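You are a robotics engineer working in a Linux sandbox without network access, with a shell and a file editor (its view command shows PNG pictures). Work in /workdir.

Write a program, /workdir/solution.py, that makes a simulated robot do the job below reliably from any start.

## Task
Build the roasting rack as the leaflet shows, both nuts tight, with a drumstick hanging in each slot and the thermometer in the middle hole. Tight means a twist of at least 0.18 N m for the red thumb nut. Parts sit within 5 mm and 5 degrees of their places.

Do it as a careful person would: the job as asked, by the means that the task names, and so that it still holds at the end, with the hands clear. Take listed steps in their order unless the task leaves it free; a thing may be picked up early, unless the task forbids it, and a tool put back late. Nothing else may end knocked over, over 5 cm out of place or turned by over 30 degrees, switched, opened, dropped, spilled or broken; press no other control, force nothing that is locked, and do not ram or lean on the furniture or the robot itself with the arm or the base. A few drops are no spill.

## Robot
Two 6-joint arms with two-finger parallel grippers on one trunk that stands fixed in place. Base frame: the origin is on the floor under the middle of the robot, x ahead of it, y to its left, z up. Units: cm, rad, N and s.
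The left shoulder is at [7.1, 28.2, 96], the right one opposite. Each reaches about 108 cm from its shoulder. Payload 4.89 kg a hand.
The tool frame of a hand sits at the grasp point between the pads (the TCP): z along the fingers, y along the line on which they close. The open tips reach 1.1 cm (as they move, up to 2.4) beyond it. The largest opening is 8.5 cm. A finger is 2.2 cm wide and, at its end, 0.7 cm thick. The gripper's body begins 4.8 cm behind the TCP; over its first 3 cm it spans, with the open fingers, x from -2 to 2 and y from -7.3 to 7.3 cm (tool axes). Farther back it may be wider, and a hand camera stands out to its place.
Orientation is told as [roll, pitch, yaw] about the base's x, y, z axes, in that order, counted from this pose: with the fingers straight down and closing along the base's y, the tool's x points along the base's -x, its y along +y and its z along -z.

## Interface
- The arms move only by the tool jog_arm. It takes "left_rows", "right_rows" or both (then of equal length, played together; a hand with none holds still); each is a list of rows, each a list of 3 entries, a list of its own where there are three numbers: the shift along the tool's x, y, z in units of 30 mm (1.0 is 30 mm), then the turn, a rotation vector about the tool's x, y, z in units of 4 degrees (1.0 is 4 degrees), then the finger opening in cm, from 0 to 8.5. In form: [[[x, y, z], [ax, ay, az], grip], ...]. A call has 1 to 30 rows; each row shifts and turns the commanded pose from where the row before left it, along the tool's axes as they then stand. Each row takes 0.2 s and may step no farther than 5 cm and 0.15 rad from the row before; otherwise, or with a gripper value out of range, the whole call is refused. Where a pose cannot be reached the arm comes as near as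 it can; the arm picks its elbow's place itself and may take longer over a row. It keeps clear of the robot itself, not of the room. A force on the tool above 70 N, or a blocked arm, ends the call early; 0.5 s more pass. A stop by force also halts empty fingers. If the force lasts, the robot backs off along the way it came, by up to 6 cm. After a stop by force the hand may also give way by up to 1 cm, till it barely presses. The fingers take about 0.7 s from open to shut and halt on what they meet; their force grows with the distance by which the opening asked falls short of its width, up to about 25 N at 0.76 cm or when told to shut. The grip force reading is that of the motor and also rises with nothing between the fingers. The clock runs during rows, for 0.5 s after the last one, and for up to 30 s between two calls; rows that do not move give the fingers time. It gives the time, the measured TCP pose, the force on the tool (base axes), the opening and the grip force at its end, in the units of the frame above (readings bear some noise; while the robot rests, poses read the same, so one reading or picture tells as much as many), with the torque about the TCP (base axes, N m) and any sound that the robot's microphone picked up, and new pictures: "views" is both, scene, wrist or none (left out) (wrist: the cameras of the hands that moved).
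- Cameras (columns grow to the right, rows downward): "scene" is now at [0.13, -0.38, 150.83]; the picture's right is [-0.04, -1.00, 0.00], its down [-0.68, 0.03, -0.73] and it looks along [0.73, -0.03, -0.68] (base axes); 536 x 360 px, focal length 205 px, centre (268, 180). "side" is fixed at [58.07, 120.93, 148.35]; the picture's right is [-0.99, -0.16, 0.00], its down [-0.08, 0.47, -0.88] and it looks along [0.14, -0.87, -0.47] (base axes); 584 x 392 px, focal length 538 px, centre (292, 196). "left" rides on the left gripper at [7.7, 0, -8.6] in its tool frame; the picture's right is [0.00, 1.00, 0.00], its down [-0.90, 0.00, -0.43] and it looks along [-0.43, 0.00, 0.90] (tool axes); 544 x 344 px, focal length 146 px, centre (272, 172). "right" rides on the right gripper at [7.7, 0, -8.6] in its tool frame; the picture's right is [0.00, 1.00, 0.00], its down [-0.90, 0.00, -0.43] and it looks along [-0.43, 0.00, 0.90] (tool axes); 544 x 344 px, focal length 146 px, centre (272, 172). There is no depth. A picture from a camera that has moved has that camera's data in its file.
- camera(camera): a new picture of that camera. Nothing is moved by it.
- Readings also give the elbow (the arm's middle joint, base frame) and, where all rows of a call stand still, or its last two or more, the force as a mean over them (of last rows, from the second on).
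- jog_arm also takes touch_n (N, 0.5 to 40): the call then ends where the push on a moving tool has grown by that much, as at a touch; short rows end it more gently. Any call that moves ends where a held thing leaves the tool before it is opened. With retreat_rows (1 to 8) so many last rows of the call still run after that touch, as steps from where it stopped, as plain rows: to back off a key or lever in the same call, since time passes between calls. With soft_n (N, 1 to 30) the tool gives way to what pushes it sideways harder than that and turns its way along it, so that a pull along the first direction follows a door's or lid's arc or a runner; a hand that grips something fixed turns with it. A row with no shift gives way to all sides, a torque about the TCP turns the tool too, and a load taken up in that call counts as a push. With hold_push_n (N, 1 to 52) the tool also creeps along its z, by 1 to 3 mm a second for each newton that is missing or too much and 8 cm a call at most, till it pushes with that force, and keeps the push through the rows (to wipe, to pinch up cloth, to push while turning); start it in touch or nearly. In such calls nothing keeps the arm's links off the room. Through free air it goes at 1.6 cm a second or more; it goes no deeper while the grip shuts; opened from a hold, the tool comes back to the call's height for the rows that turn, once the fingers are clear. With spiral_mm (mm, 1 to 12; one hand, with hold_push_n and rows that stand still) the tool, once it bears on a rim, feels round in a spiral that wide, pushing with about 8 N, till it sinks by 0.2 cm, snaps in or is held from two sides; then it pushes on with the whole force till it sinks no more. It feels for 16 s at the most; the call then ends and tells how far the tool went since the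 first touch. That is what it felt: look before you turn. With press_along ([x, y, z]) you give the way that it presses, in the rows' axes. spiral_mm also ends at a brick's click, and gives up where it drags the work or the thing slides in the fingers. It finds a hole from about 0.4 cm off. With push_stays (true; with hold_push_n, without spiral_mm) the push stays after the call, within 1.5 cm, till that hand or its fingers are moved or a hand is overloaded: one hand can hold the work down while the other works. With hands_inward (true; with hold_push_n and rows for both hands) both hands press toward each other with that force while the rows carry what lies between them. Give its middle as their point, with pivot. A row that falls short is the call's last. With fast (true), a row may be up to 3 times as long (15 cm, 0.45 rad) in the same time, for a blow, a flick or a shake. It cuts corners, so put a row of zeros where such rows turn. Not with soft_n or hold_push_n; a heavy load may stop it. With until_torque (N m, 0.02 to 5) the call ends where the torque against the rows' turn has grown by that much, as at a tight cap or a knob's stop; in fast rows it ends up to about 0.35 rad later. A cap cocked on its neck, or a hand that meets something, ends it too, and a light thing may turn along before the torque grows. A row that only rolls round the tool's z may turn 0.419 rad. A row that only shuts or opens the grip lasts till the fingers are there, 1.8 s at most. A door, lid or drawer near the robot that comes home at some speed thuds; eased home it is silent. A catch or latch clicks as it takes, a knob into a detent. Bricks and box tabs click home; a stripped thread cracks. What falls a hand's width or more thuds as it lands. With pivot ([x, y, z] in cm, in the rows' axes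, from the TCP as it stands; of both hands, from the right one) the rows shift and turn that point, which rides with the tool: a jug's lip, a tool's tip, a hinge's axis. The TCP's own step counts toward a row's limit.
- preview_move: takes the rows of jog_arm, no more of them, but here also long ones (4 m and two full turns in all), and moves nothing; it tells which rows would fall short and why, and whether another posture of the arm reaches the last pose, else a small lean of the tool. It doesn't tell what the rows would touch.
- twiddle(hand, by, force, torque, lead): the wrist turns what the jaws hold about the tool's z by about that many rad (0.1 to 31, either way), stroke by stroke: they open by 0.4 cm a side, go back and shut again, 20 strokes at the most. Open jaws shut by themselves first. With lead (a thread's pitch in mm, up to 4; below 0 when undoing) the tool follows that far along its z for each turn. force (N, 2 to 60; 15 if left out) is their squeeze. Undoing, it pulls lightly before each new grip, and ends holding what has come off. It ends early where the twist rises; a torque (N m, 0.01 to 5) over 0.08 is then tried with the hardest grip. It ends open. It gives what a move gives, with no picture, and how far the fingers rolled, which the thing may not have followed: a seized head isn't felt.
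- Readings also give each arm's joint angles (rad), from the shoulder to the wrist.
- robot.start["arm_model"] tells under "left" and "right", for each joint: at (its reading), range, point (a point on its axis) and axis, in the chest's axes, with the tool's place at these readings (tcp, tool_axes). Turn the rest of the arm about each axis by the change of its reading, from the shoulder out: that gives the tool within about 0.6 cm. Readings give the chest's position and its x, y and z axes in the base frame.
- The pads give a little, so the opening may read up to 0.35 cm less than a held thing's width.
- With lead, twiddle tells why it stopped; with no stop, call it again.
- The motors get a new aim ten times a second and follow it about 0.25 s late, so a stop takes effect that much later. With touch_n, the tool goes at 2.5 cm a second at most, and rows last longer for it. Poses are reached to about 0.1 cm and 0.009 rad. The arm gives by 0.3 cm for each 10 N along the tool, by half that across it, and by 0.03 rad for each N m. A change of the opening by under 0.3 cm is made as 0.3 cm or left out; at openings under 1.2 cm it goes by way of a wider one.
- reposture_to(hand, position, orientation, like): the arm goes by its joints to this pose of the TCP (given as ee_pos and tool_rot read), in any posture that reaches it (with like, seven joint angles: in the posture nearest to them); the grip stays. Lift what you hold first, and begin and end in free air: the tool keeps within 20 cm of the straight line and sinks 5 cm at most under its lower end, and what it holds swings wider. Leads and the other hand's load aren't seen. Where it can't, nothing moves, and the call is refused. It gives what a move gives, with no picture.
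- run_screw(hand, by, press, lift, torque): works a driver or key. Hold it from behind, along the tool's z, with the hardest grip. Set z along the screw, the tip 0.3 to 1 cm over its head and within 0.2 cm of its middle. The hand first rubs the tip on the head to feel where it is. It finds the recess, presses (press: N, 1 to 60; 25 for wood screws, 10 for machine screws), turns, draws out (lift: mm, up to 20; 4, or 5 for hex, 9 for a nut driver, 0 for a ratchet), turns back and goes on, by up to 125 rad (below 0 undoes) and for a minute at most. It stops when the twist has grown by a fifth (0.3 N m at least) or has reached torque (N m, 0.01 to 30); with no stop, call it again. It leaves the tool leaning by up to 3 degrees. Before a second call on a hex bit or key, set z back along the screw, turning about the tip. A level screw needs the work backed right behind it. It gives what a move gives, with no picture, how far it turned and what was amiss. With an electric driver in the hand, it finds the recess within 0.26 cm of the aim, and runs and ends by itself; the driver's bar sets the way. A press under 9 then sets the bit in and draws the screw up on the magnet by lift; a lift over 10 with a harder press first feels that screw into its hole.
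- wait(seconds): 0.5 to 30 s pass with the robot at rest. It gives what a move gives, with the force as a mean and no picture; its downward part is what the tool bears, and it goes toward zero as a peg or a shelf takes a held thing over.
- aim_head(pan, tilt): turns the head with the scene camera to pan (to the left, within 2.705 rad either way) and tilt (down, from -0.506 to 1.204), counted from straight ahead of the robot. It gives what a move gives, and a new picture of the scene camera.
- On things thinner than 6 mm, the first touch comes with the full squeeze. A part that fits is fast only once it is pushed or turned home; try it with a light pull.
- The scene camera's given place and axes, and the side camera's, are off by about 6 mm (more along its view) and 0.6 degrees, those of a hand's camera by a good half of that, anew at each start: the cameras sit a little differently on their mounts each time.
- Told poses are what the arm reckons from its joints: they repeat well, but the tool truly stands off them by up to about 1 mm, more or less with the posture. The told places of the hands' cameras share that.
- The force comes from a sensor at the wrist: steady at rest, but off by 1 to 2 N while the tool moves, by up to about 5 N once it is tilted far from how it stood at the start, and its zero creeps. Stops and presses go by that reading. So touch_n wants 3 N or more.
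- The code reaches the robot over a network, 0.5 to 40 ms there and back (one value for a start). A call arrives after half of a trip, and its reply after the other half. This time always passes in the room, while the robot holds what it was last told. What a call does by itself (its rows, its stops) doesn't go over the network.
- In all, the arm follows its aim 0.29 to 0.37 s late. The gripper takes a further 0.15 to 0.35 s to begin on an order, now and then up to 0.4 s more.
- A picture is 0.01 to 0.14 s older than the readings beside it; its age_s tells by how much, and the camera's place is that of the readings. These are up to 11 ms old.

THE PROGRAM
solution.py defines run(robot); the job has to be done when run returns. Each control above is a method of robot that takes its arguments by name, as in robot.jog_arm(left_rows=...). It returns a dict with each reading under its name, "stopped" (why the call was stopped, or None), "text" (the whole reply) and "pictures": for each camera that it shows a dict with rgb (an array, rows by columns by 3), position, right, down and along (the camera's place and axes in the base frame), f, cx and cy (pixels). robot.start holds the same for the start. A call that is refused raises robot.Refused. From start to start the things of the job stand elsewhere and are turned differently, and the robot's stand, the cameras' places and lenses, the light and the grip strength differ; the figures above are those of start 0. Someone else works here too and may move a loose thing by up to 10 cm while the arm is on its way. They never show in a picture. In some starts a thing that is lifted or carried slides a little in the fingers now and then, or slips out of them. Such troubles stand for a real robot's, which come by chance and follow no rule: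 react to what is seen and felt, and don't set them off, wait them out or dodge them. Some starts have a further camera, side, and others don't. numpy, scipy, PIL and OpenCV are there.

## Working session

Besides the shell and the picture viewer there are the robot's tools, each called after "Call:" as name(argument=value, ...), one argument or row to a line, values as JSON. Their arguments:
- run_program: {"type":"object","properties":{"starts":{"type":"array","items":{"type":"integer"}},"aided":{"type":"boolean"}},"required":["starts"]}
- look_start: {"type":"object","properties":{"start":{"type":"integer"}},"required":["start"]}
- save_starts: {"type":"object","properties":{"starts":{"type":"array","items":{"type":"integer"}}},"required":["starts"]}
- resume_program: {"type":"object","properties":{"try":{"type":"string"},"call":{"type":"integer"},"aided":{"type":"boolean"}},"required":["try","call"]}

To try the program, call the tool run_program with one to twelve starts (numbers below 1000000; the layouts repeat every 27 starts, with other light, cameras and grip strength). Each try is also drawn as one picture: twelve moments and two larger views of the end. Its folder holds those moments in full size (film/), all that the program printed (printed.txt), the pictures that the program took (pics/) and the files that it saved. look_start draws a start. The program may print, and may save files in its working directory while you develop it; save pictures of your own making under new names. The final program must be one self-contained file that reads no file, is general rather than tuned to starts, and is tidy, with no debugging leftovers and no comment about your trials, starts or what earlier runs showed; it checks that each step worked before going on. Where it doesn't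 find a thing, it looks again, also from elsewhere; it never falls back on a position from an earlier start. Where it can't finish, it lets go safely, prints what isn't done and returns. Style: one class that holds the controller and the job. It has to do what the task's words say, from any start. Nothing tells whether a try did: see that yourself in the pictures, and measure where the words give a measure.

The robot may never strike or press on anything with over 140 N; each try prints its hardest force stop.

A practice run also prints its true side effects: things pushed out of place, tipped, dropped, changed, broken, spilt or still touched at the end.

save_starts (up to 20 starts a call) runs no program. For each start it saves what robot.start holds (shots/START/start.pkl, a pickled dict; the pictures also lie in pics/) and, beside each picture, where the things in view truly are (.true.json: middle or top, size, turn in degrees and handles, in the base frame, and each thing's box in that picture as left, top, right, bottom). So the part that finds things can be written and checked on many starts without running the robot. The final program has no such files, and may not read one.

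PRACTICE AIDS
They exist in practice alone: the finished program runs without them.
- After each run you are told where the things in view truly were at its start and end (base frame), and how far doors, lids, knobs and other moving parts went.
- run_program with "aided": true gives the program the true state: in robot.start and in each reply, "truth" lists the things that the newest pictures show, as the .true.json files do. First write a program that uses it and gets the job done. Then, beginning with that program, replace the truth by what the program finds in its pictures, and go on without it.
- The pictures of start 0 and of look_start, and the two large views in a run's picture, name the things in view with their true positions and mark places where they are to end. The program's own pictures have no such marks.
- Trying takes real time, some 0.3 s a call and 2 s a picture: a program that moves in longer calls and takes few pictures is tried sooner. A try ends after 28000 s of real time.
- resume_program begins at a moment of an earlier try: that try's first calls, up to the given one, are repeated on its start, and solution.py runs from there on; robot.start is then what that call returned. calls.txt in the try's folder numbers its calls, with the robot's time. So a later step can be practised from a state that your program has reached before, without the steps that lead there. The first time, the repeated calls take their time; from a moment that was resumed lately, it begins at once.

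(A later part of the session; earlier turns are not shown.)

Call:
run_program(
  starts=[145,115,179,181,185,186,187,188],
  aided=true,
)

```text
start 145: the program ran to its end; ended at 1388 s after 688 calls; force stops 0; side effects: none; picture: runs/040_start145/film.png
truly, at the start (base frame, cm): rack post middle [70.5, 34.5, 84.6], turned -90.0 degrees; rack post middle [70.5, 27.5, 84.6], turned -90.0 degrees; slotted rail middle [97.1, -4.0, 77.0], turned -90.0 degrees; spiced drumstick middle [87.0, 36.0, 77.9], turned -90.0 degrees; spiced drumstick middle [87.0, 29.4, 77.9], turned -90.0 degrees; spiced drumstick middle [87.0, 22.8, 77.9], turned -90.0 degrees; spiced drumstick middle [87.0, -30.8, 77.9], turned -90.0 degrees; spiced drumstick middle [87.0, -37.4, 77.9], turned -90.0 degrees; spiced drumstick middle [87.0, -44.0, 77.9], turned -90.0 degrees; oven thermometer middle [70.5, -42.5, 80.1], turned -90.0 degrees; red thumb nut middle [71.6, -17.9, 76.2], turned 178.0 degrees; red thumb nut middle [72.7, -47.3, 76.2], turned 89.0 degrees; ribbed meat tray middle [87.0, -37.4, 76.3], turned -90.0 degrees; white prep board middle [83.0, -4.0, 78.4], turned -90.0 degrees; drip pan middle [84.5, -4.0, 77.2], turned -90.0 degrees
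truly, at the end (base frame, cm): rack post middle [84.1, 14.6, 84.6], turned -91.0 degrees; rack post middle [84.2, -22.5, 84.6], turned -91.0 degrees; slotted rail middle [84.0, -3.9, 92.5], turned -90.0 degrees; spiced drumstick middle [83.1, 4.8, 87.8], turned -116.0 degrees; spiced drumstick middle [83.0, -1.0, 87.8], turned -69.0 degrees; spiced drumstick middle [83.0, 10.3, 87.8], turned -67.0 degrees; spiced drumstick middle [83.0, -18.0, 87.8], turned -50.0 degrees; spiced drumstick middle [83.1, -6.8, 87.8], turned -78.0 degrees; spiced drumstick middle [83.0, -12.4, 87.8], turned -37.0 degrees; oven thermometer middle [85.8, -3.8, 89.9], turned -89.0 degrees; red thumb nut middle [84.1, 14.6, 93.5], turned 159.0 degrees; red thumb nut middle [84.2, -22.5, 93.5], turned 61.0 degrees
The rack is built.
real 2190 s, robot 1388 s, views 154

start 115: the program ran to its end; ended at 1347 s after 638 calls; force stops 0; side effects: none; picture: runs/040_start115/film.png
truly, at the start (base frame, cm): rack post middle [70.5, 34.5, 84.6], turned -90.0 degrees; rack post middle [70.5, 27.5, 84.6], turned -90.0 degrees; slotted rail middle [97.0, -4.0, 77.0], turned -90.0 degrees; spiced drumstick middle [87.0, 36.0, 77.9], turned -90.0 degrees; spiced drumstick middle [87.0, 29.4, 77.9], turned -90.0 degrees; spiced drumstick middle [87.0, 22.8, 77.9], turned -90.0 degrees; spiced drumstick middle [87.0, -30.8, 77.9], turned -90.0 degrees; spiced drumstick middle [87.0, -37.4, 77.9], turned -90.0 degrees; spiced drumstick middle [87.0, -44.0, 77.9], turned -90.0 degrees; oven thermometer middle [70.5, -42.5, 80.1], turned -90.0 degrees; red thumb nut middle [72.5, -9.8, 76.2], turned -172.0 degrees; red thumb nut middle [65.3, -18.3, 76.2], turned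 44.0 degrees; ribbed meat tray middle [87.0, 29.4, 76.3], turned -90.0 degrees; white prep board middle [83.0, -4.0, 78.4], turned -90.0 degrees; drip pan middle [84.5, -4.0, 77.2], turned -90.0 degrees
truly, at the end (base frame, cm): rack post middle [84.1, 14.6, 84.6], turned -92.0 degrees; rack post middle [84.2, -22.6, 84.6], turned -91.0 degrees; slotted rail middle [83.9, -3.9, 92.5], turned -90.0 degrees; spiced drumstick middle [82.9, 4.6, 87.8], turned -96.0 degrees; spiced drumstick middle [82.9, -1.0, 87.8], turned -69.0 degrees; spiced drumstick middle [82.9, 10.2, 87.8], turned -69.0 degrees; spiced drumstick middle [83.0, -18.1, 87.8], turned -58.0 degrees; spiced drumstick middle [82.9, -6.8, 87.8], turned -78.0 degrees; spiced drumstick middle [82.9, -12.4, 87.8], turned -33.0 degrees; oven thermometer middle [85.8, -3.8, 89.9], turned -91.0 degrees; red thumb nut middle [84.0, 14.6, 93.5], turned 161.0 degrees; red thumb nut middle [84.1, -22.6, 93.5], turned 15.0 degrees
The rack is built.
real 2165 s, robot 1347 s, views 138

start 179: the program ran to its end; ended at 1370 s after 658 calls; force stops 0; side effects: none; picture: runs/040_start179/film.png
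truly, at the start (base frame, cm): rack post middle [70.5, 44.5, 84.6], turned -90.0 degrees; rack post middle [70.5, 37.5, 84.6], turned -90.0 degrees; slotted rail middle [97.0, 6.0, 77.0], turned -90.0 degrees; spiced drumstick middle [87.0, 46.0, 77.9], turned -90.0 degrees; spiced drumstick middle [87.0, 39.4, 77.9], turned -90.0 degrees; spiced drumstick middle [87.0, 32.8, 77.9], turned -90.0 degrees; spiced drumstick middle [87.0, -20.8, 77.9], turned -90.0 degrees; spiced drumstick middle [87.0, -27.4, 77.9], turned -90.0 degrees; spiced drumstick middle [87.0, -34.0, 77.9], turned -90.0 degrees; oven thermometer middle [70.5, -32.5, 80.1], turned -90.0 degrees; red thumb nut middle [74.2, -22.6, 76.2], turned -120.0 degrees; red thumb nut middle [68.5, -5.7, 76.2], turned -2.0 degrees; ribbed meat tray middle [87.0, -27.4, 76.3], turned -90.0 degrees; right grocery cupboard drawer middle [18.8, 88.7, 78.3], slid to 0.0 (shut 0.0, open 36.0); white prep board middle [83.0, 6.0, 78.4], turned -90.0 degrees
truly, at the end (base frame, cm): rack post middle [84.1, 24.6, 84.6], turned -92.0 degrees; rack post middle [84.1, -12.6, 84.6], turned -92.0 degrees; slotted rail middle [83.9, 5.9, 92.5], turned -90.0 degrees; spiced drumstick middle [82.9, 14.6, 87.8], turned -104.0 degrees; spiced drumstick middle [82.9, 8.9, 87.8], turned -79.0 degrees; spiced drumstick middle [82.8, 20.2, 87.8], turned -81.0 degrees; spiced drumstick middle [82.8, -8.3, 87.8], turned -79.0 degrees; spiced drumstick middle [82.9, 3.0, 87.8], turned -77.0 degrees; spiced drumstick middle [82.9, -2.5, 87.8], turned -50.0 degrees; oven thermometer middle [85.5, 5.9, 89.9], turned -90.0 degrees; red thumb nut middle [84.1, -12.6, 93.5], turned -135.0 degrees; red thumb nut middle [84.1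, 24.6, 93.5], turned -21.0 degrees
truly, parts that move: right grocery cupboard drawer slides from 0 (shut) to 360 (open) mm: 0 at the start, 0 to 0 on the way, 0 at the end
The rack is built.
real 2157 s, robot 1370 s, views 145

start 181: the program ran to its end; ended at 1304 s after 656 calls; force stops 0; side effects: none; picture: runs/040_start181/film.png
truly, at the start (base frame, cm): rack post middle [75.5, 44.5, 84.6], turned -90.0 degrees; rack post middle [75.5, 37.5, 84.6], turned -90.0 degrees; slotted rail middle [102.0, 6.0, 77.0], turned -90.0 degrees; spiced drumstick middle [92.0, 46.0, 77.9], turned -90.0 degrees; spiced drumstick middle [92.0, 39.4, 77.9], turned -90.0 degrees; spiced drumstick middle [92.0, 32.8, 77.9], turned -90.0 degrees; spiced drumstick middle [92.0, -20.8, 77.9], turned -90.0 degrees; spiced drumstick middle [92.0, -27.4, 77.9], turned -90.0 degrees; spiced drumstick middle [92.0, -34.0, 77.9], turned -90.0 degrees; oven thermometer middle [75.5, -32.5, 80.1], turned -90.0 degrees; red thumb nut middle [79.4, -18.1, 76.2], turned -12.0 degrees; red thumb nut middle [70.8, -17.1, 76.2], turned 0.0 degrees; ribbed meat tray middle [92.0, -27.4, 76.3], turned -90.0 degrees
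truly, at the end (base frame, cm): rack post middle [88.8, 24.5, 84.6], turned -91.0 degrees; rack post middle [88.3, -12.6, 84.6], turned -91.0 degrees; slotted rail middle [88.1, 5.9, 92.5], turned -91.0 degrees; spiced drumstick middle [87.3, 14.5, 87.8], turned -96.0 degrees; spiced drumstick middle [87.3, 8.8, 87.8], turned -83.0 degrees; spiced drumstick middle [87.4, 20.1, 87.8], turned -54.0 degrees; spiced drumstick middle [87.1, -8.2, 87.8], turned -66.0 degrees; spiced drumstick middle [87.0, 3.0, 87.8], turned -79.0 degrees; spiced drumstick middle [87.0, -2.5, 87.8], turned -45.0 degrees; oven thermometer middle [89.8, 5.8, 90.0], turned -92.0 degrees; red thumb nut middle [88.2, -12.6, 93.5], turned -31.0 degrees; red thumb nut middle [88.7, 24.4, 93.5], turned -9.0 degrees
The rack is built.
real 2122 s, robot 1304 s, views 144

start 185: the program ran to its end; ended at 1318 s after 635 calls; force stops 0; side effects: none; picture: runs/040_start185/film.png
truly, at the start (base frame, cm): rack post middle [70.5, 39.5, 84.6], turned -90.0 degrees; rack post middle [70.5, 32.5, 84.6], turned -90.0 degrees; slotted rail middle [97.0, 1.0, 77.0], turned -90.0 degrees; spiced drumstick middle [87.0, 41.0, 77.9], turned -90.0 degrees; spiced drumstick middle [87.0, 34.4, 77.9], turned -90.0 degrees; spiced drumstick middle [87.0, 27.8, 77.9], turned -90.0 degrees; spiced drumstick middle [87.0, -25.8, 77.9], turned -90.0 degrees; spiced drumstick middle [87.0, -32.4, 77.9], turned -90.0 degrees; spiced drumstick middle [87.0, -39.0, 77.9], turned -90.0 degrees; oven thermometer middle [70.5, -37.5, 80.1], turned -90.0 degrees; red thumb nut middle [69.9, -10.7, 76.2], turned -26.0 degrees; red thumb nut middle [71.2, -25.6, 76.2], turned 73.0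 degrees; ribbed meat tray middle [87.0, -32.4, 76.3], turned -90.0 degrees; white prep board middle [83.0, 1.0, 78.4], turned -90.0 degrees; drip pan middle [84.5, 1.0, 77.2], turned -90.0 degrees
truly, at the end (base frame, cm): rack post middle [84.0, 19.6, 84.6], turned -92.0 degrees; rack post middle [84.2, -17.6, 84.6], turned -91.0 degrees; slotted rail middle [83.8, 1.1, 92.5], turned -90.0 degrees; spiced drumstick middle [82.8, 9.6, 87.8], turned -98.0 degrees; spiced drumstick middle [82.8, 4.0, 87.8], turned -68.0 degrees; spiced drumstick middle [82.7, 15.2, 87.8], turned -70.0 degrees; spiced drumstick middle [83.0, -13.0, 87.8], turned -64.0 degrees; spiced drumstick middle [82.8, -1.9, 87.8], turned -80.0 degrees; spiced drumstick middle [82.9, -7.4, 87.8], turned -33.0 degrees; oven thermometer middle [85.5, 1.1, 89.9], turned -90.0 degrees; red thumb nut middle [84.0, 19.6, 93.5], turned -43.0 degrees; red thumb nut middle [84.2, -17.6, 93.5], turned 42.0 degrees
The rack is built.
real 2119 s, robot 1318 s, views 138

start 186: the program ran to its end; ended at 1337 s after 630 calls; force stops 0; side effects: none; picture: runs/040_start186/film.png
truly, at the start (base frame, cm): rack post middle [70.5, 39.5, 84.6], turned -90.0 degrees; rack post middle [70.5, 32.5, 84.6], turned -90.0 degrees; slotted rail middle [97.0, 1.0, 77.0], turned -90.0 degrees; spiced drumstick middle [87.0, 41.0, 77.9], turned -90.0 degrees; spiced drumstick middle [87.0, 34.4, 77.9], turned -90.0 degrees; spiced drumstick middle [87.0, 27.8, 77.9], turned -90.0 degrees; spiced drumstick middle [87.0, -25.8, 77.9], turned -90.0 degrees; spiced drumstick middle [87.0, -32.4, 77.9], turned -90.0 degrees; spiced drumstick middle [87.0, -39.0, 77.9], turned -90.0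 degrees; oven thermometer middle [70.5, -37.5, 80.1], turned -90.0 degrees; red thumb nut middle [73.6, -17.7, 76.2], turned -58.0 degrees; red thumb nut middle [71.2, -8.9, 76.2], turned 17.0 degrees; ribbed meat tray middle [87.0, 34.4, 76.3], turned -90.0 degrees
truly, at the end (base frame, cm): rack post middle [83.8, 19.6, 84.6], turned -92.0 degrees; rack post middle [84.0, -17.5, 84.6], turned -91.0 degrees; slotted rail middle [83.7, 1.2, 92.5], turned -89.0 degrees; spiced drumstick middle [82.7, 9.8, 87.8], turned -100.0 degrees; spiced drumstick middle [82.8, 4.0, 87.8], turned -68.0 degrees; spiced drumstick middle [82.6, 15.4, 87.8], turned -64.0 degrees; spiced drumstick middle [83.0, -12.9, 87.8], turned -60.0 degrees; spiced drumstick middle [82.8, -1.8, 87.8], turned -77.0 degrees; spiced drumstick middle [82.9, -7.3, 87.8], turned -33.0 degrees; oven thermometer middle [85.5, 1.3, 89.9], turned -90.0 degrees; red thumb nut middle [84.0, -17.5, 93.5], turned -88.0 degrees; red thumb nut middle [83.8, 19.6, 93.5], turned 6.0 degrees
The rack is built.
real 2124 s, robot 1337 s, views 136

start 187: the program ran to its end; ended at 1312 s after 660 calls; force stops 0; side effects: none; picture: runs/040_start187/film.png
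truly, at the start (base frame, cm): rack post middle [75.5, 34.5, 84.6], turned -90.0 degrees; rack post middle [75.5, 27.5, 84.6], turned -90.0 degrees; slotted rail middle [102.0, -4.0, 77.0], turned -90.0 degrees; spiced drumstick middle [92.0, 36.0, 77.9], turned -90.0 degrees; spiced drumstick middle [92.0, 29.4, 77.9], turned -90.0 degrees; spiced drumstick middle [92.0, 22.8, 77.9], turned -90.0 degrees; spiced drumstick middle [92.0, -30.8, 77.9], turned -90.0 degrees; spiced drumstick middle [92.0, -37.4, 77.9], turned -90.0 degrees; spiced drumstick middle [92.0, -44.0, 77.9], turned -90.0 degrees; oven thermometer middle [75.5, -42.5, 80.1], turned -90.0 degrees; red thumb nut middle [72.3, 0.3, 76.2], turned -29.0 degrees; red thumb nut middle [80.1, -31.7, 76.2], turned -43.0 degrees
truly, at the end (base frame, cm): rack post middle [88.6, 14.7, 84.6], turned -90.0 degrees; rack post middle [89.1, -22.5, 84.6], turned -91.0 degrees; slotted rail middle [88.6, -3.8, 92.5], turned -89.0 degrees; spiced drumstick middle [87.5, 4.8, 87.8], turned -93.0 degrees; spiced drumstick middle [87.7, -0.8, 87.8], turned -70.0 degrees; spiced drumstick middle [87.5, 10.3, 87.8], turned -58.0 degrees; spiced drumstick middle [87.6, -17.9, 87.8], turned -67.0 degrees; spiced drumstick middle [87.5, -6.7, 87.8], turned -81.0 degrees; spiced drumstick middle [87.7, -12.2, 87.8], turned -37.0 degrees; oven thermometer middle [90.3, -3.7, 90.0], turned -92.0 degrees; red thumb nut middle [88.6, 14.7, 93.5], turned -47.0 degrees; red thumb nut middle [89.1, -22.5, 93.5], turned -61.0 degrees
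The rack is built.
real 2093 s, robot 1312 s, views 144

start 188: the program ran to its end; ended at 1391 s after 676 calls; force stops 0; side effects: none; picture: runs/040_start188/film.png
truly, at the start (base frame, cm): rack post middle [75.5, 49.5, 84.6], turned -90.0 degrees; rack post middle [75.5, 42.5, 84.6], turned -90.0 degrees; slotted rail middle [102.0, 11.0, 77.0], turned -90.0 degrees; spiced drumstick middle [92.0, 51.0, 77.9], turned -90.0 degrees; spiced drumstick middle [92.0, 44.4, 77.9], turned -90.0 degrees; spiced drumstick middle [92.0, 37.8, 77.9], turned -90.0 degrees; spiced drumstick middle [92.0, -15.8, 77.9], turned -90.0 degrees; spiced drumstick middle [92.0, -22.4, 77.9], turned -90.0 degrees; spiced drumstick middle [92.0, -29.0, 77.9], turned -90.0 degrees; oven thermometer middle [75.5, -27.5, 80.1], turned -90.0 degrees; red thumb nut middle [77.5, 13.6, 76.2], turned -112.0 degrees; red thumb nut middle [72.1, 12.7, 76.2], turned 110.0 degrees; ribbed meat tray middle [92.0, 44.4, 76.3], turned -90.0 degrees
truly, at the end (base frame, cm): rack post middle [88.8, -7.6, 84.6], turned -91.0 degrees; rack post middle [89.1, 29.5, 84.6], turned -92.0 degrees; slotted rail middle [88.6, 10.9, 92.5], turned -91.0 degrees; spiced drumstick middle [87.7, 19.3, 87.8], turned -93.0 degrees; spiced drumstick middle [87.6, 13.7, 87.8], turned -82.0 degrees; spiced drumstick middle [87.9, 25.0, 87.8], turned -76.0 degrees; spiced drumstick middle [87.6, -3.2, 87.8], turned -66.0 degrees; spiced drumstick middle [87.6, 7.9, 87.8], turned -80.0 degrees; spiced drumstick middle [87.6, 2.5, 87.8], turned -54.0 degrees; oven thermometer middle [90.3, 10.9, 89.9], turned -91.0 degrees; red thumb nut middle [89.1, 29.5, 93.5], turned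 -172.0 degrees; red thumb nut middle [88.7, -7.6, 93.5], turned 85.0 degrees
The rack is built.
real 2208 s, robot 1391 s, views 148
```

```bash
cd /workdir; ls; wc -l src/*.py
```

```text
__pycache__
backup
dev
dev_collect.py
dev_survey.py
lib.py
pics
rack.py
runs
shots
solution.py
src
start0
tools
v
  195 src/a_geometry.py
   89 src/b_shapes.py
  138 src/c_parts.py
  167 src/d_vision.py
  151 src/e_handling.py
  887 src/f_job.py
 1627 total
CORRECTION: short stroke still dented once (038_145). Testing level vs leaning grips (tools/griptest.py, run 039)
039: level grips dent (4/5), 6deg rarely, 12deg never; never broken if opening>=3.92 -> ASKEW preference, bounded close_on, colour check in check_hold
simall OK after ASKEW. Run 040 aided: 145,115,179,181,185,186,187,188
```

```bash
cd /workdir; sed -n 1,330p src/f_job.py
```

```text
class RackBuilder:
    """The controller of both arms, and the job.

    A step that goes wrong raises RuntimeError and is tried anew; LookupError, where no way on is found, ends the job.
    """

    def __init__(self, robot):
        self.robot = robot
        self.reading = robot.start
        self.opening = {hand: 8.5 for hand in SIDE}
        self.mount = {hand: frame() for hand in SIDE}
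        self.held = {hand: None for hand in SIDE}
        self.hop = 0.13 * X
        self.things, self.survey = [], []
        self.pan, self.board = thing("pan", "pan", frame()), None

    # Readings and plain moves

    def call(self, control, **arguments):
        """Runs a control of the robot and tells why it was stopped, if it was."""
        try:
            self.reading = getattr(self.robot, control)(**arguments)
        except self.robot.Refused as refusal:
            raise RuntimeError(f"{control} was refused: {refusal}") from refusal
        for hand, part in self.held.items():
            if part:
                part.pose = self.tool(hand) @ part.grip
        return self.reading["stopped"]

    def tool(self, hand):
        axes = Rotation.from_euler("xyz", self.reading[hand + "_tool_rot"]).as_matrix() @ DOWNWARD
        return frame(self.reading[hand + "_ee_pos"], axes)

    def gap(self, hand):
        return self.reading[hand + "_finger_gap"]

    def jog(self, hand, poses, **options):
        """Runs the tool through the poses; tells whether something stopped it."""
        for first in range(0, len(poses), 30):
            way = [self.tool(hand), *poses[first:first + 30]]
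            if norm(at(way[1]) - at(way[0])) > 4.9 or norm(swing(way[0], way[1])) > 0.148:
                return True
            rows = [[(at(inv(a), at(b)) / 3).tolist(), (np.degrees(swing(a, b)) / 4).tolist(), self.opening[hand]]
                    for a, b in zip(way, way[1:])]
            stopped = self.call("jog_arm", **{hand + "_rows": rows}, **options)
            self.check_hold(hand)
            if stopped:
                return True
        return False

    def move(self, hand, goal, step=1.0, within=0.6):
        """A straight move through free air."""
        for _ in range(4):
            stopped = self.jog(hand, straight(hand, self.tool(hand), goal, step))
            miss = apart(self.tool(hand), goal)
            if miss < within:
                return
            if stopped and norm(self.reading[hand + "_wrist_force"]) > 15:
                break
        if miss > 1.0:
            raise RuntimeError(f"the {hand} arm was held up")

    def feel(self, hand, goal, force, step=0.3):
        """A straight move that ends at a touch; tells whether there was one."""
        return self.jog(hand, between(self.tool(hand), goal, step, 0.05), touch_n=force)

    def set_jaws(self, hand, opening):
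        self.opening[hand] = float(np.clip(opening, 0, 8.5))
        if self.jog(hand, [self.tool(hand)]):
            self.jog(hand, [self.tool(hand)])
        for _ in range(4):
            before = self.gap(hand)
            self.call("wait", seconds=0.5)
            if abs(self.gap(hand) - before) < 0.05:
                return

    def force(self, hand):
        """The force on the tool, once it has settled."""
        for seconds in (1.5, 1.0):
            self.call("wait", seconds=seconds)
        return np.array(self.reading[hand + "_wrist_force"])

    def is_empty(self, hand):
        return self.gap(hand) < 0.3 or self.reading[hand + "_grasp_force"] < 0.6

    def check_hold(self, hand):
        """Raises if the held part is gone; the soft grip on a drumstick may read as none, so a look decides."""
        part = self.held[hand]
        if not part or not self.is_empty(hand):
            return
        if part.kind != "drumstick" or not has_colour(part, [self.look(hand)], self.solids(part), 0.8):
            self.held[hand], part.grip, part.lost = None, None, True
            raise RuntimeError(f"the {part.name} slipped out of the fingers")

    # Keeping clear

    def solids(self, *but):
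        return np.vstack([box((0, 0, 0))] + [placed(SOLIDS[t.kind], t.pose) for t in self.things
                                             if t not in but and not t.lost])

    def arm_solids(self, hand):
        pose = self.tool(hand)[None]
        return as_solids(np.vstack([carried(hand_balls(self.gap(hand)), pose)[0], posture(hand, pose)[2][0]]))

    def room(self, hand, poses, gap, *but, load=None, other_arm=True):
        """For each pose of the tool, the least clearance of arm and load; -9 where it is out of reach."""
        spare, roll, arm = posture(hand, poses)
        room = np.full(len(poses), -9.0)
        able = (spare > 0.1) & (np.abs(roll) < ROLL_LIMIT)
        if able.any():
            balls = hand_balls(gap)
            if load:
                balls = np.vstack([balls, as_balls(placed(SOLIDS[load.kind], load.grip))])
            balls = np.concatenate([carried(balls, poses[able]), arm[able]], 1)
            room[able] = clearance(balls, self.solids(load, *but))
            if other_arm:
                between_arms = clearance(balls, self.arm_solids(OTHER[hand])) - ARM_MARGIN + MARGIN
                room[able] = np.minimum(room[able], between_arms)
        return room

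    def route(self, hand, goal, margin=MARGIN):
        """Poses that lead to the goal by clear, straight legs, or None."""
        ends, gap, load = np.array([self.tool(hand), goal]), self.opening[hand], self.held[hand]
        at_ends = self.room(hand, ends, gap, load=load)
        if at_ends[1] < -0.4:
            return None
        stops = [shifted(end, shift) for end in ends
                 for shift in ((0, 0, 5), (0, 0, 12), (0, 0, 22), (-7, 0, 1), (-14, 0, 4), (-10, 0, 14), (-20, 0, 20))]
        stops += [backed(end, 9) for end in ends] + [PARK[hand]]
        stops += [frame((x, y * SIDE[hand], 112), aim(25)) for x, y in ((60, 15), (72, 35))]
        stops = np.concatenate([ends, np.array(stops)[self.room(hand, np.array(stops), gap, load=load) > 1]])

        def is_clear(a, b):
            poses = straight(hand, stops[a], stops[b], 2.0)
            needed = [min(room - 0.3, 0.6 * room) + 0.05 * margin * np.array([apart(pose, end) for pose in poses])
                      for room, end in zip(at_ends, ends)]
            return np.all(self.room(hand, poses, gap, load=load) >= np.minimum(margin, np.minimum(*needed)))

        lengths = np.array([[8 + apart(a, b) for b in stops] for a in stops])
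        cleared = set()
        while True:
            before = dijkstra(lengths, indices=0, return_predecessors=True)[1]
            if before[1] < 0:
                return None
            path = [1]
            while path[0]:
                path.insert(0, before[path[0]])
            for leg in zip(path, path[1:]):
                if leg not in cleared and not is_clear(*leg):
                    lengths[leg] = np.inf
                    break
                cleared.add(leg)
            else:
                return stops[path[1:]]

    def go(self, hand, goal, within=0.6):
        """Takes the tool to the goal round all that is known; the other arm makes way if it has to."""
        other = OTHER[hand]
        legs = self.route(hand, goal)
        if legs is None and not self.held[other] and apart(self.tool(other), PARK[other]) > 3:
            self.follow(other, self.route(other, PARK[other], 1.5), 1.0)
            legs = self.route(hand, goal)
        self.follow(hand, self.route(hand, goal, 0.8) if legs is None else legs, within)

    def follow(self, hand, legs, within):
        if legs is None:
            raise RuntimeError(f"the {hand} arm has no clear way")
        for count, leg in enumerate(legs, 1):
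            for _ in range(3 if self.holds_post(hand) else 0):
                if not self.jog(hand, straight(hand, self.tool(hand), leg, 1.0), touch_n=5):
                    break
                if self.make_up_slide(hand):
                    raise RuntimeError("the post slid down in the fingers and touched something")
            self.move(hand, leg, 2.0 if self.held[hand] else 3.5, within if count == len(legs) else 1.0)

    def park(self, hand):
        if apart(self.tool(hand), PARK[hand]) > 3:
            self.go(hand, PARK[hand], 1.0)

    # Looking

    def look(self, camera):
        self.call("wait", seconds=0.5)
        picture = self.robot.camera(camera=camera)["pictures"][camera]
        axes = Rotation.from_matrix(np.column_stack([picture[k] for k in ("right", "down", "along")])).as_matrix()
        view = Record(rgb=cv2.GaussianBlur(picture["rgb"].astype(np.float32) / 255, (0, 0), 0.6), slopes={},
                      f=picture["f"], centre=np.array([picture["cx"], picture["cy"]]) - 0.5,
                      pose=frame(picture["position"], axes) @ self.mount.get(camera, frame()),
                      free=np.zeros(picture["rgb"].shape[:2], np.float32),
                      other_arm=np.vstack([self.arm_solids(hand) for hand in SIDE if hand != camera]))
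        view.free[3:-3, 3:-3] = 1
        if camera in SIDE:
            mask_fingers(view, self.tool(camera), self.gap(camera))
        return view

    def look_from(self, hand, poses):
        """Views from those of the poses that the hand can get to."""
        views = []
        for pose in poses:
            if self.room(hand, pose[None], self.opening[hand], other_arm=False)[0] > MARGIN:
                self.go(hand, pose, 1.0)
                views.append(self.look(hand))
        return views

    def measure(self, views, *wanted, least=SEEN):
        """Fits things, each given with its play, to the views; tells whether all of them show."""
        for item, play in wanted:
            item.play, item.blockers = play, self.solids(item)
            if item.grip is not None:
                item.hinge = inv(item.grip)
            else:
                item.hinge = inv(item.pose) @ frame(middle_of(item))
        before = [item.pose for item, _ in wanted]
        fit([item for item, _ in wanted], views)
        for (item, _), pose in zip(wanted, before):
            if item.support < least:
                item.pose = pose
        for hand, part in self.held.items():
            if part:
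                part.grip = inv(self.tool(hand)) @ part.pose
        return all(item.support >= least for item, _ in wanted)

    def search(self, kind, views, poses, spots, *but, play=RESTING, span=3.0, count=1, earlier=()):
        """The best showing things of a kind that lie as one of the poses does, near one of the spots.

        What showed in the earlier views as well does not count.
        """
        step = min(span / 7, 0.4)
        shifts = grid((-span, span, step), (-span, span, step), 0)
        shape, blockers, hits, tried, found = OUTLINES[kind], self.solids(*but), [], [], []
        for spot, pose in itertools.product(spots, poses):
            now, then = (rate(nearest(some, spot), shape, shifted(pose, spot), shifts, blockers=blockers)
                         for some in (views, earlier))
            best = (now - then).argmax()
            hits.append((now[best] - then[best], shifted(pose, spot + shifts[best])))
        for _, pose in sorted(hits, key=lambda hit: -hit[0]):
            if len(tried) < 6 + 3 * count and all(apart(pose, other) > 3 for other in tried):
                if kind not in KINDS or is_plausible(thing(kind, kind, pose), views, blockers):
                    item = fitted(kind, pose, nearest(views, at(pose)), play, blockers)
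                    item.support -= rate(nearest(earlier, at(pose)), shape, item.pose, blockers=blockers)[0]
                    tried.append(pose)
                    found.append(item)
        chosen = []
        for item in sorted(found, key=lambda item: -item.support):
            taken = any(norm(middle_of(item) - middle_of(other)) < (12 if kind == "tray" else 2.4) for other in chosen)
            if item.support >= SEEN and not taken and len(chosen) < count:
                item.name = f"{kind} {len(chosen) + 1}" if count > 1 else kind
                chosen.append(item)
        return chosen

    def surfaces(self):
        """Spots, in the board's axes, all over what a part may lie on: board, table and fitted rail."""
        on_table = grid((-BOARD[0] - 3, BOARD[0] + 6, 6), (-BOARD[1] - 10, BOARD[1] + 10, 6), -BOARD_THICKNESS)
        spots = [grid((-15, 15, 6), (-42, 42, 6), 0), on_table[(np.abs(on_table[:, :2]) > BOARD).any(1)]]
        spots += [at(inv(self.board.pose) @ rail.pose, grid(0, (-18, 18, 6), 0))
                  for rail in self.parts("rail") if rail.seated]
        return np.vstack(spots)

    def search_board(self, kind, views, poses, spots=None, **options):
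        """A search at the given spots of the board, or all over and around it."""
        spots = at(self.board.pose, self.surfaces() if spots is None else spots)
        spots = spots[np.min([norm(spots - at(view.pose), axis=1) for view in views], 0) < 48]
        if kind in KINDS and KINDS[kind].hue:
            points = spots[:, None] + grid((-3, 3, 1), (-3, 3, 1), (0, 2, 1))
            votes = sum(coloured(view, project(view, points)[0], KINDS[kind].hue)[0].astype(int) for view in views)
            spots = spots[votes.max(1, initial=0) >= min(len(views), 2)]
        poses = [frame(axes=self.board.pose[:3, :3]) @ pose for pose in poses]
        return self.search(kind, views, poses, spots, **options)

    def search_fallen(self, kind, views):
        """Parts that may lie on anything: single views give hints, and all of them tell height and slope."""
        how, found = KINDS[kind], []
        earlier = [] if how.hue else self.survey
        for view in views:
            alike = sorted(earlier, key=lambda other: apart(other.pose, view.pose))[:1]
            for hint in self.search_board(kind, [view], how.fallen, count=2, earlier=alike):
                middle = middle_of(hint)
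                sight = (at(view.pose) - middle) / (at(view.pose) - middle)[2]
                poses = [frame(axes=turn(np.cross(sight, hint.pose[:3, 2]), slope)) @ shifted(hint.pose, -middle)
                         for slope in range(-24, 25, 8)]
                spots = middle + np.arange(-1.5, 5, 0.75)[:, None] * sight
                found += self.search(kind, views, poses, spots, play=LOOSE, span=1.5, earlier=earlier)
        return found

    # Taking stock

    def locate_pan(self, views, spots, yaws, step):
        """Searches for the pan round the spots, in height as well; tells whether it shows."""
        shifts, hits = step * grid((-4, 4, 1), (-4, 4, 1), (-7, 7, 1.4)), []
        for spot, yaw in itertools.product(spots, yaws):
            pose = frame(spot, turn(Z, yaw) @ self.pan.pose[:3, :3])
            rates = rate(views, pan_outline, pose, shifts, 2.0)
            hits.append((rates.max(), shifted(pose, shifts[rates.argmax()])))
        pans = [thing("pan", "pan", pose) for _, pose in sorted(hits, key=lambda hit: -hit[0])[:4]]
        for pan in pans:
            pan.play = (3, 3, 3, 0, 0, 8)
            fit([pan], views, (4, 4, 3, 3, 2, 2, 1.4, 1.4))
        best = max(pans, key=lambda pan: pan.support)
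        if best.support > 0.3:
            self.pan = best
        return best.support > 0.3

    def find_pan(self):
        views = []
        for ahead, inward, tilt in ((0, 0, 0), (12, 15, 15), (0, 15, 35)):
            for hand, side in SIDE.items():
                self.move(hand, frame(at(PARK[hand]) + (ahead, -side * inward, 0), aim(tilt)), 3.5, 1.0)
            views += [self.look(camera) for camera in ("left", "right", "scene")]
            if self.locate_pan(views, grid((66, 105, 13), (-26, 26, 13), 80), (-8, 0, 8), 1.5):
                return
        raise LookupError("the pan was not found")

    def overview(self, hand, back=0.0):
        """Views of one half of the board from above, with the camera turned all ways."""
        side = SIDE[hand]
        spots = ((-14, 34, 24, 20, 0), (-3, 45, 21, 5, 0), (-2, 30, 21, 0, 0), (-8, 24, 21, 0, -90),
                 (-10, 8, 21, 0, 0), (-8, 14, 21, 0, 90), (0, 20, 22, 30, 150))
        views = self.look_from(hand, [frame(at(self.pan.pose, (x - back, side * y, z)), aim(tilt, 0, side * spin))
                                      for x, y, z, tilt, spin in spots])
        self.park(hand)
        return views

    def calibrate(self, hand, views):
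        """Fits the place of a hand's camera, and the pan's, to views of the pan; tells whether they agree."""
        if not self.locate_pan(views, [at(self.pan.pose)], (-2, 0, 2), 0.7):
            return False
        self.pan.play, mount = (1, 1, 1, 0, 0, 2), frame()
        for self.pan.shape in (pan_outline, sockets_outline):
```

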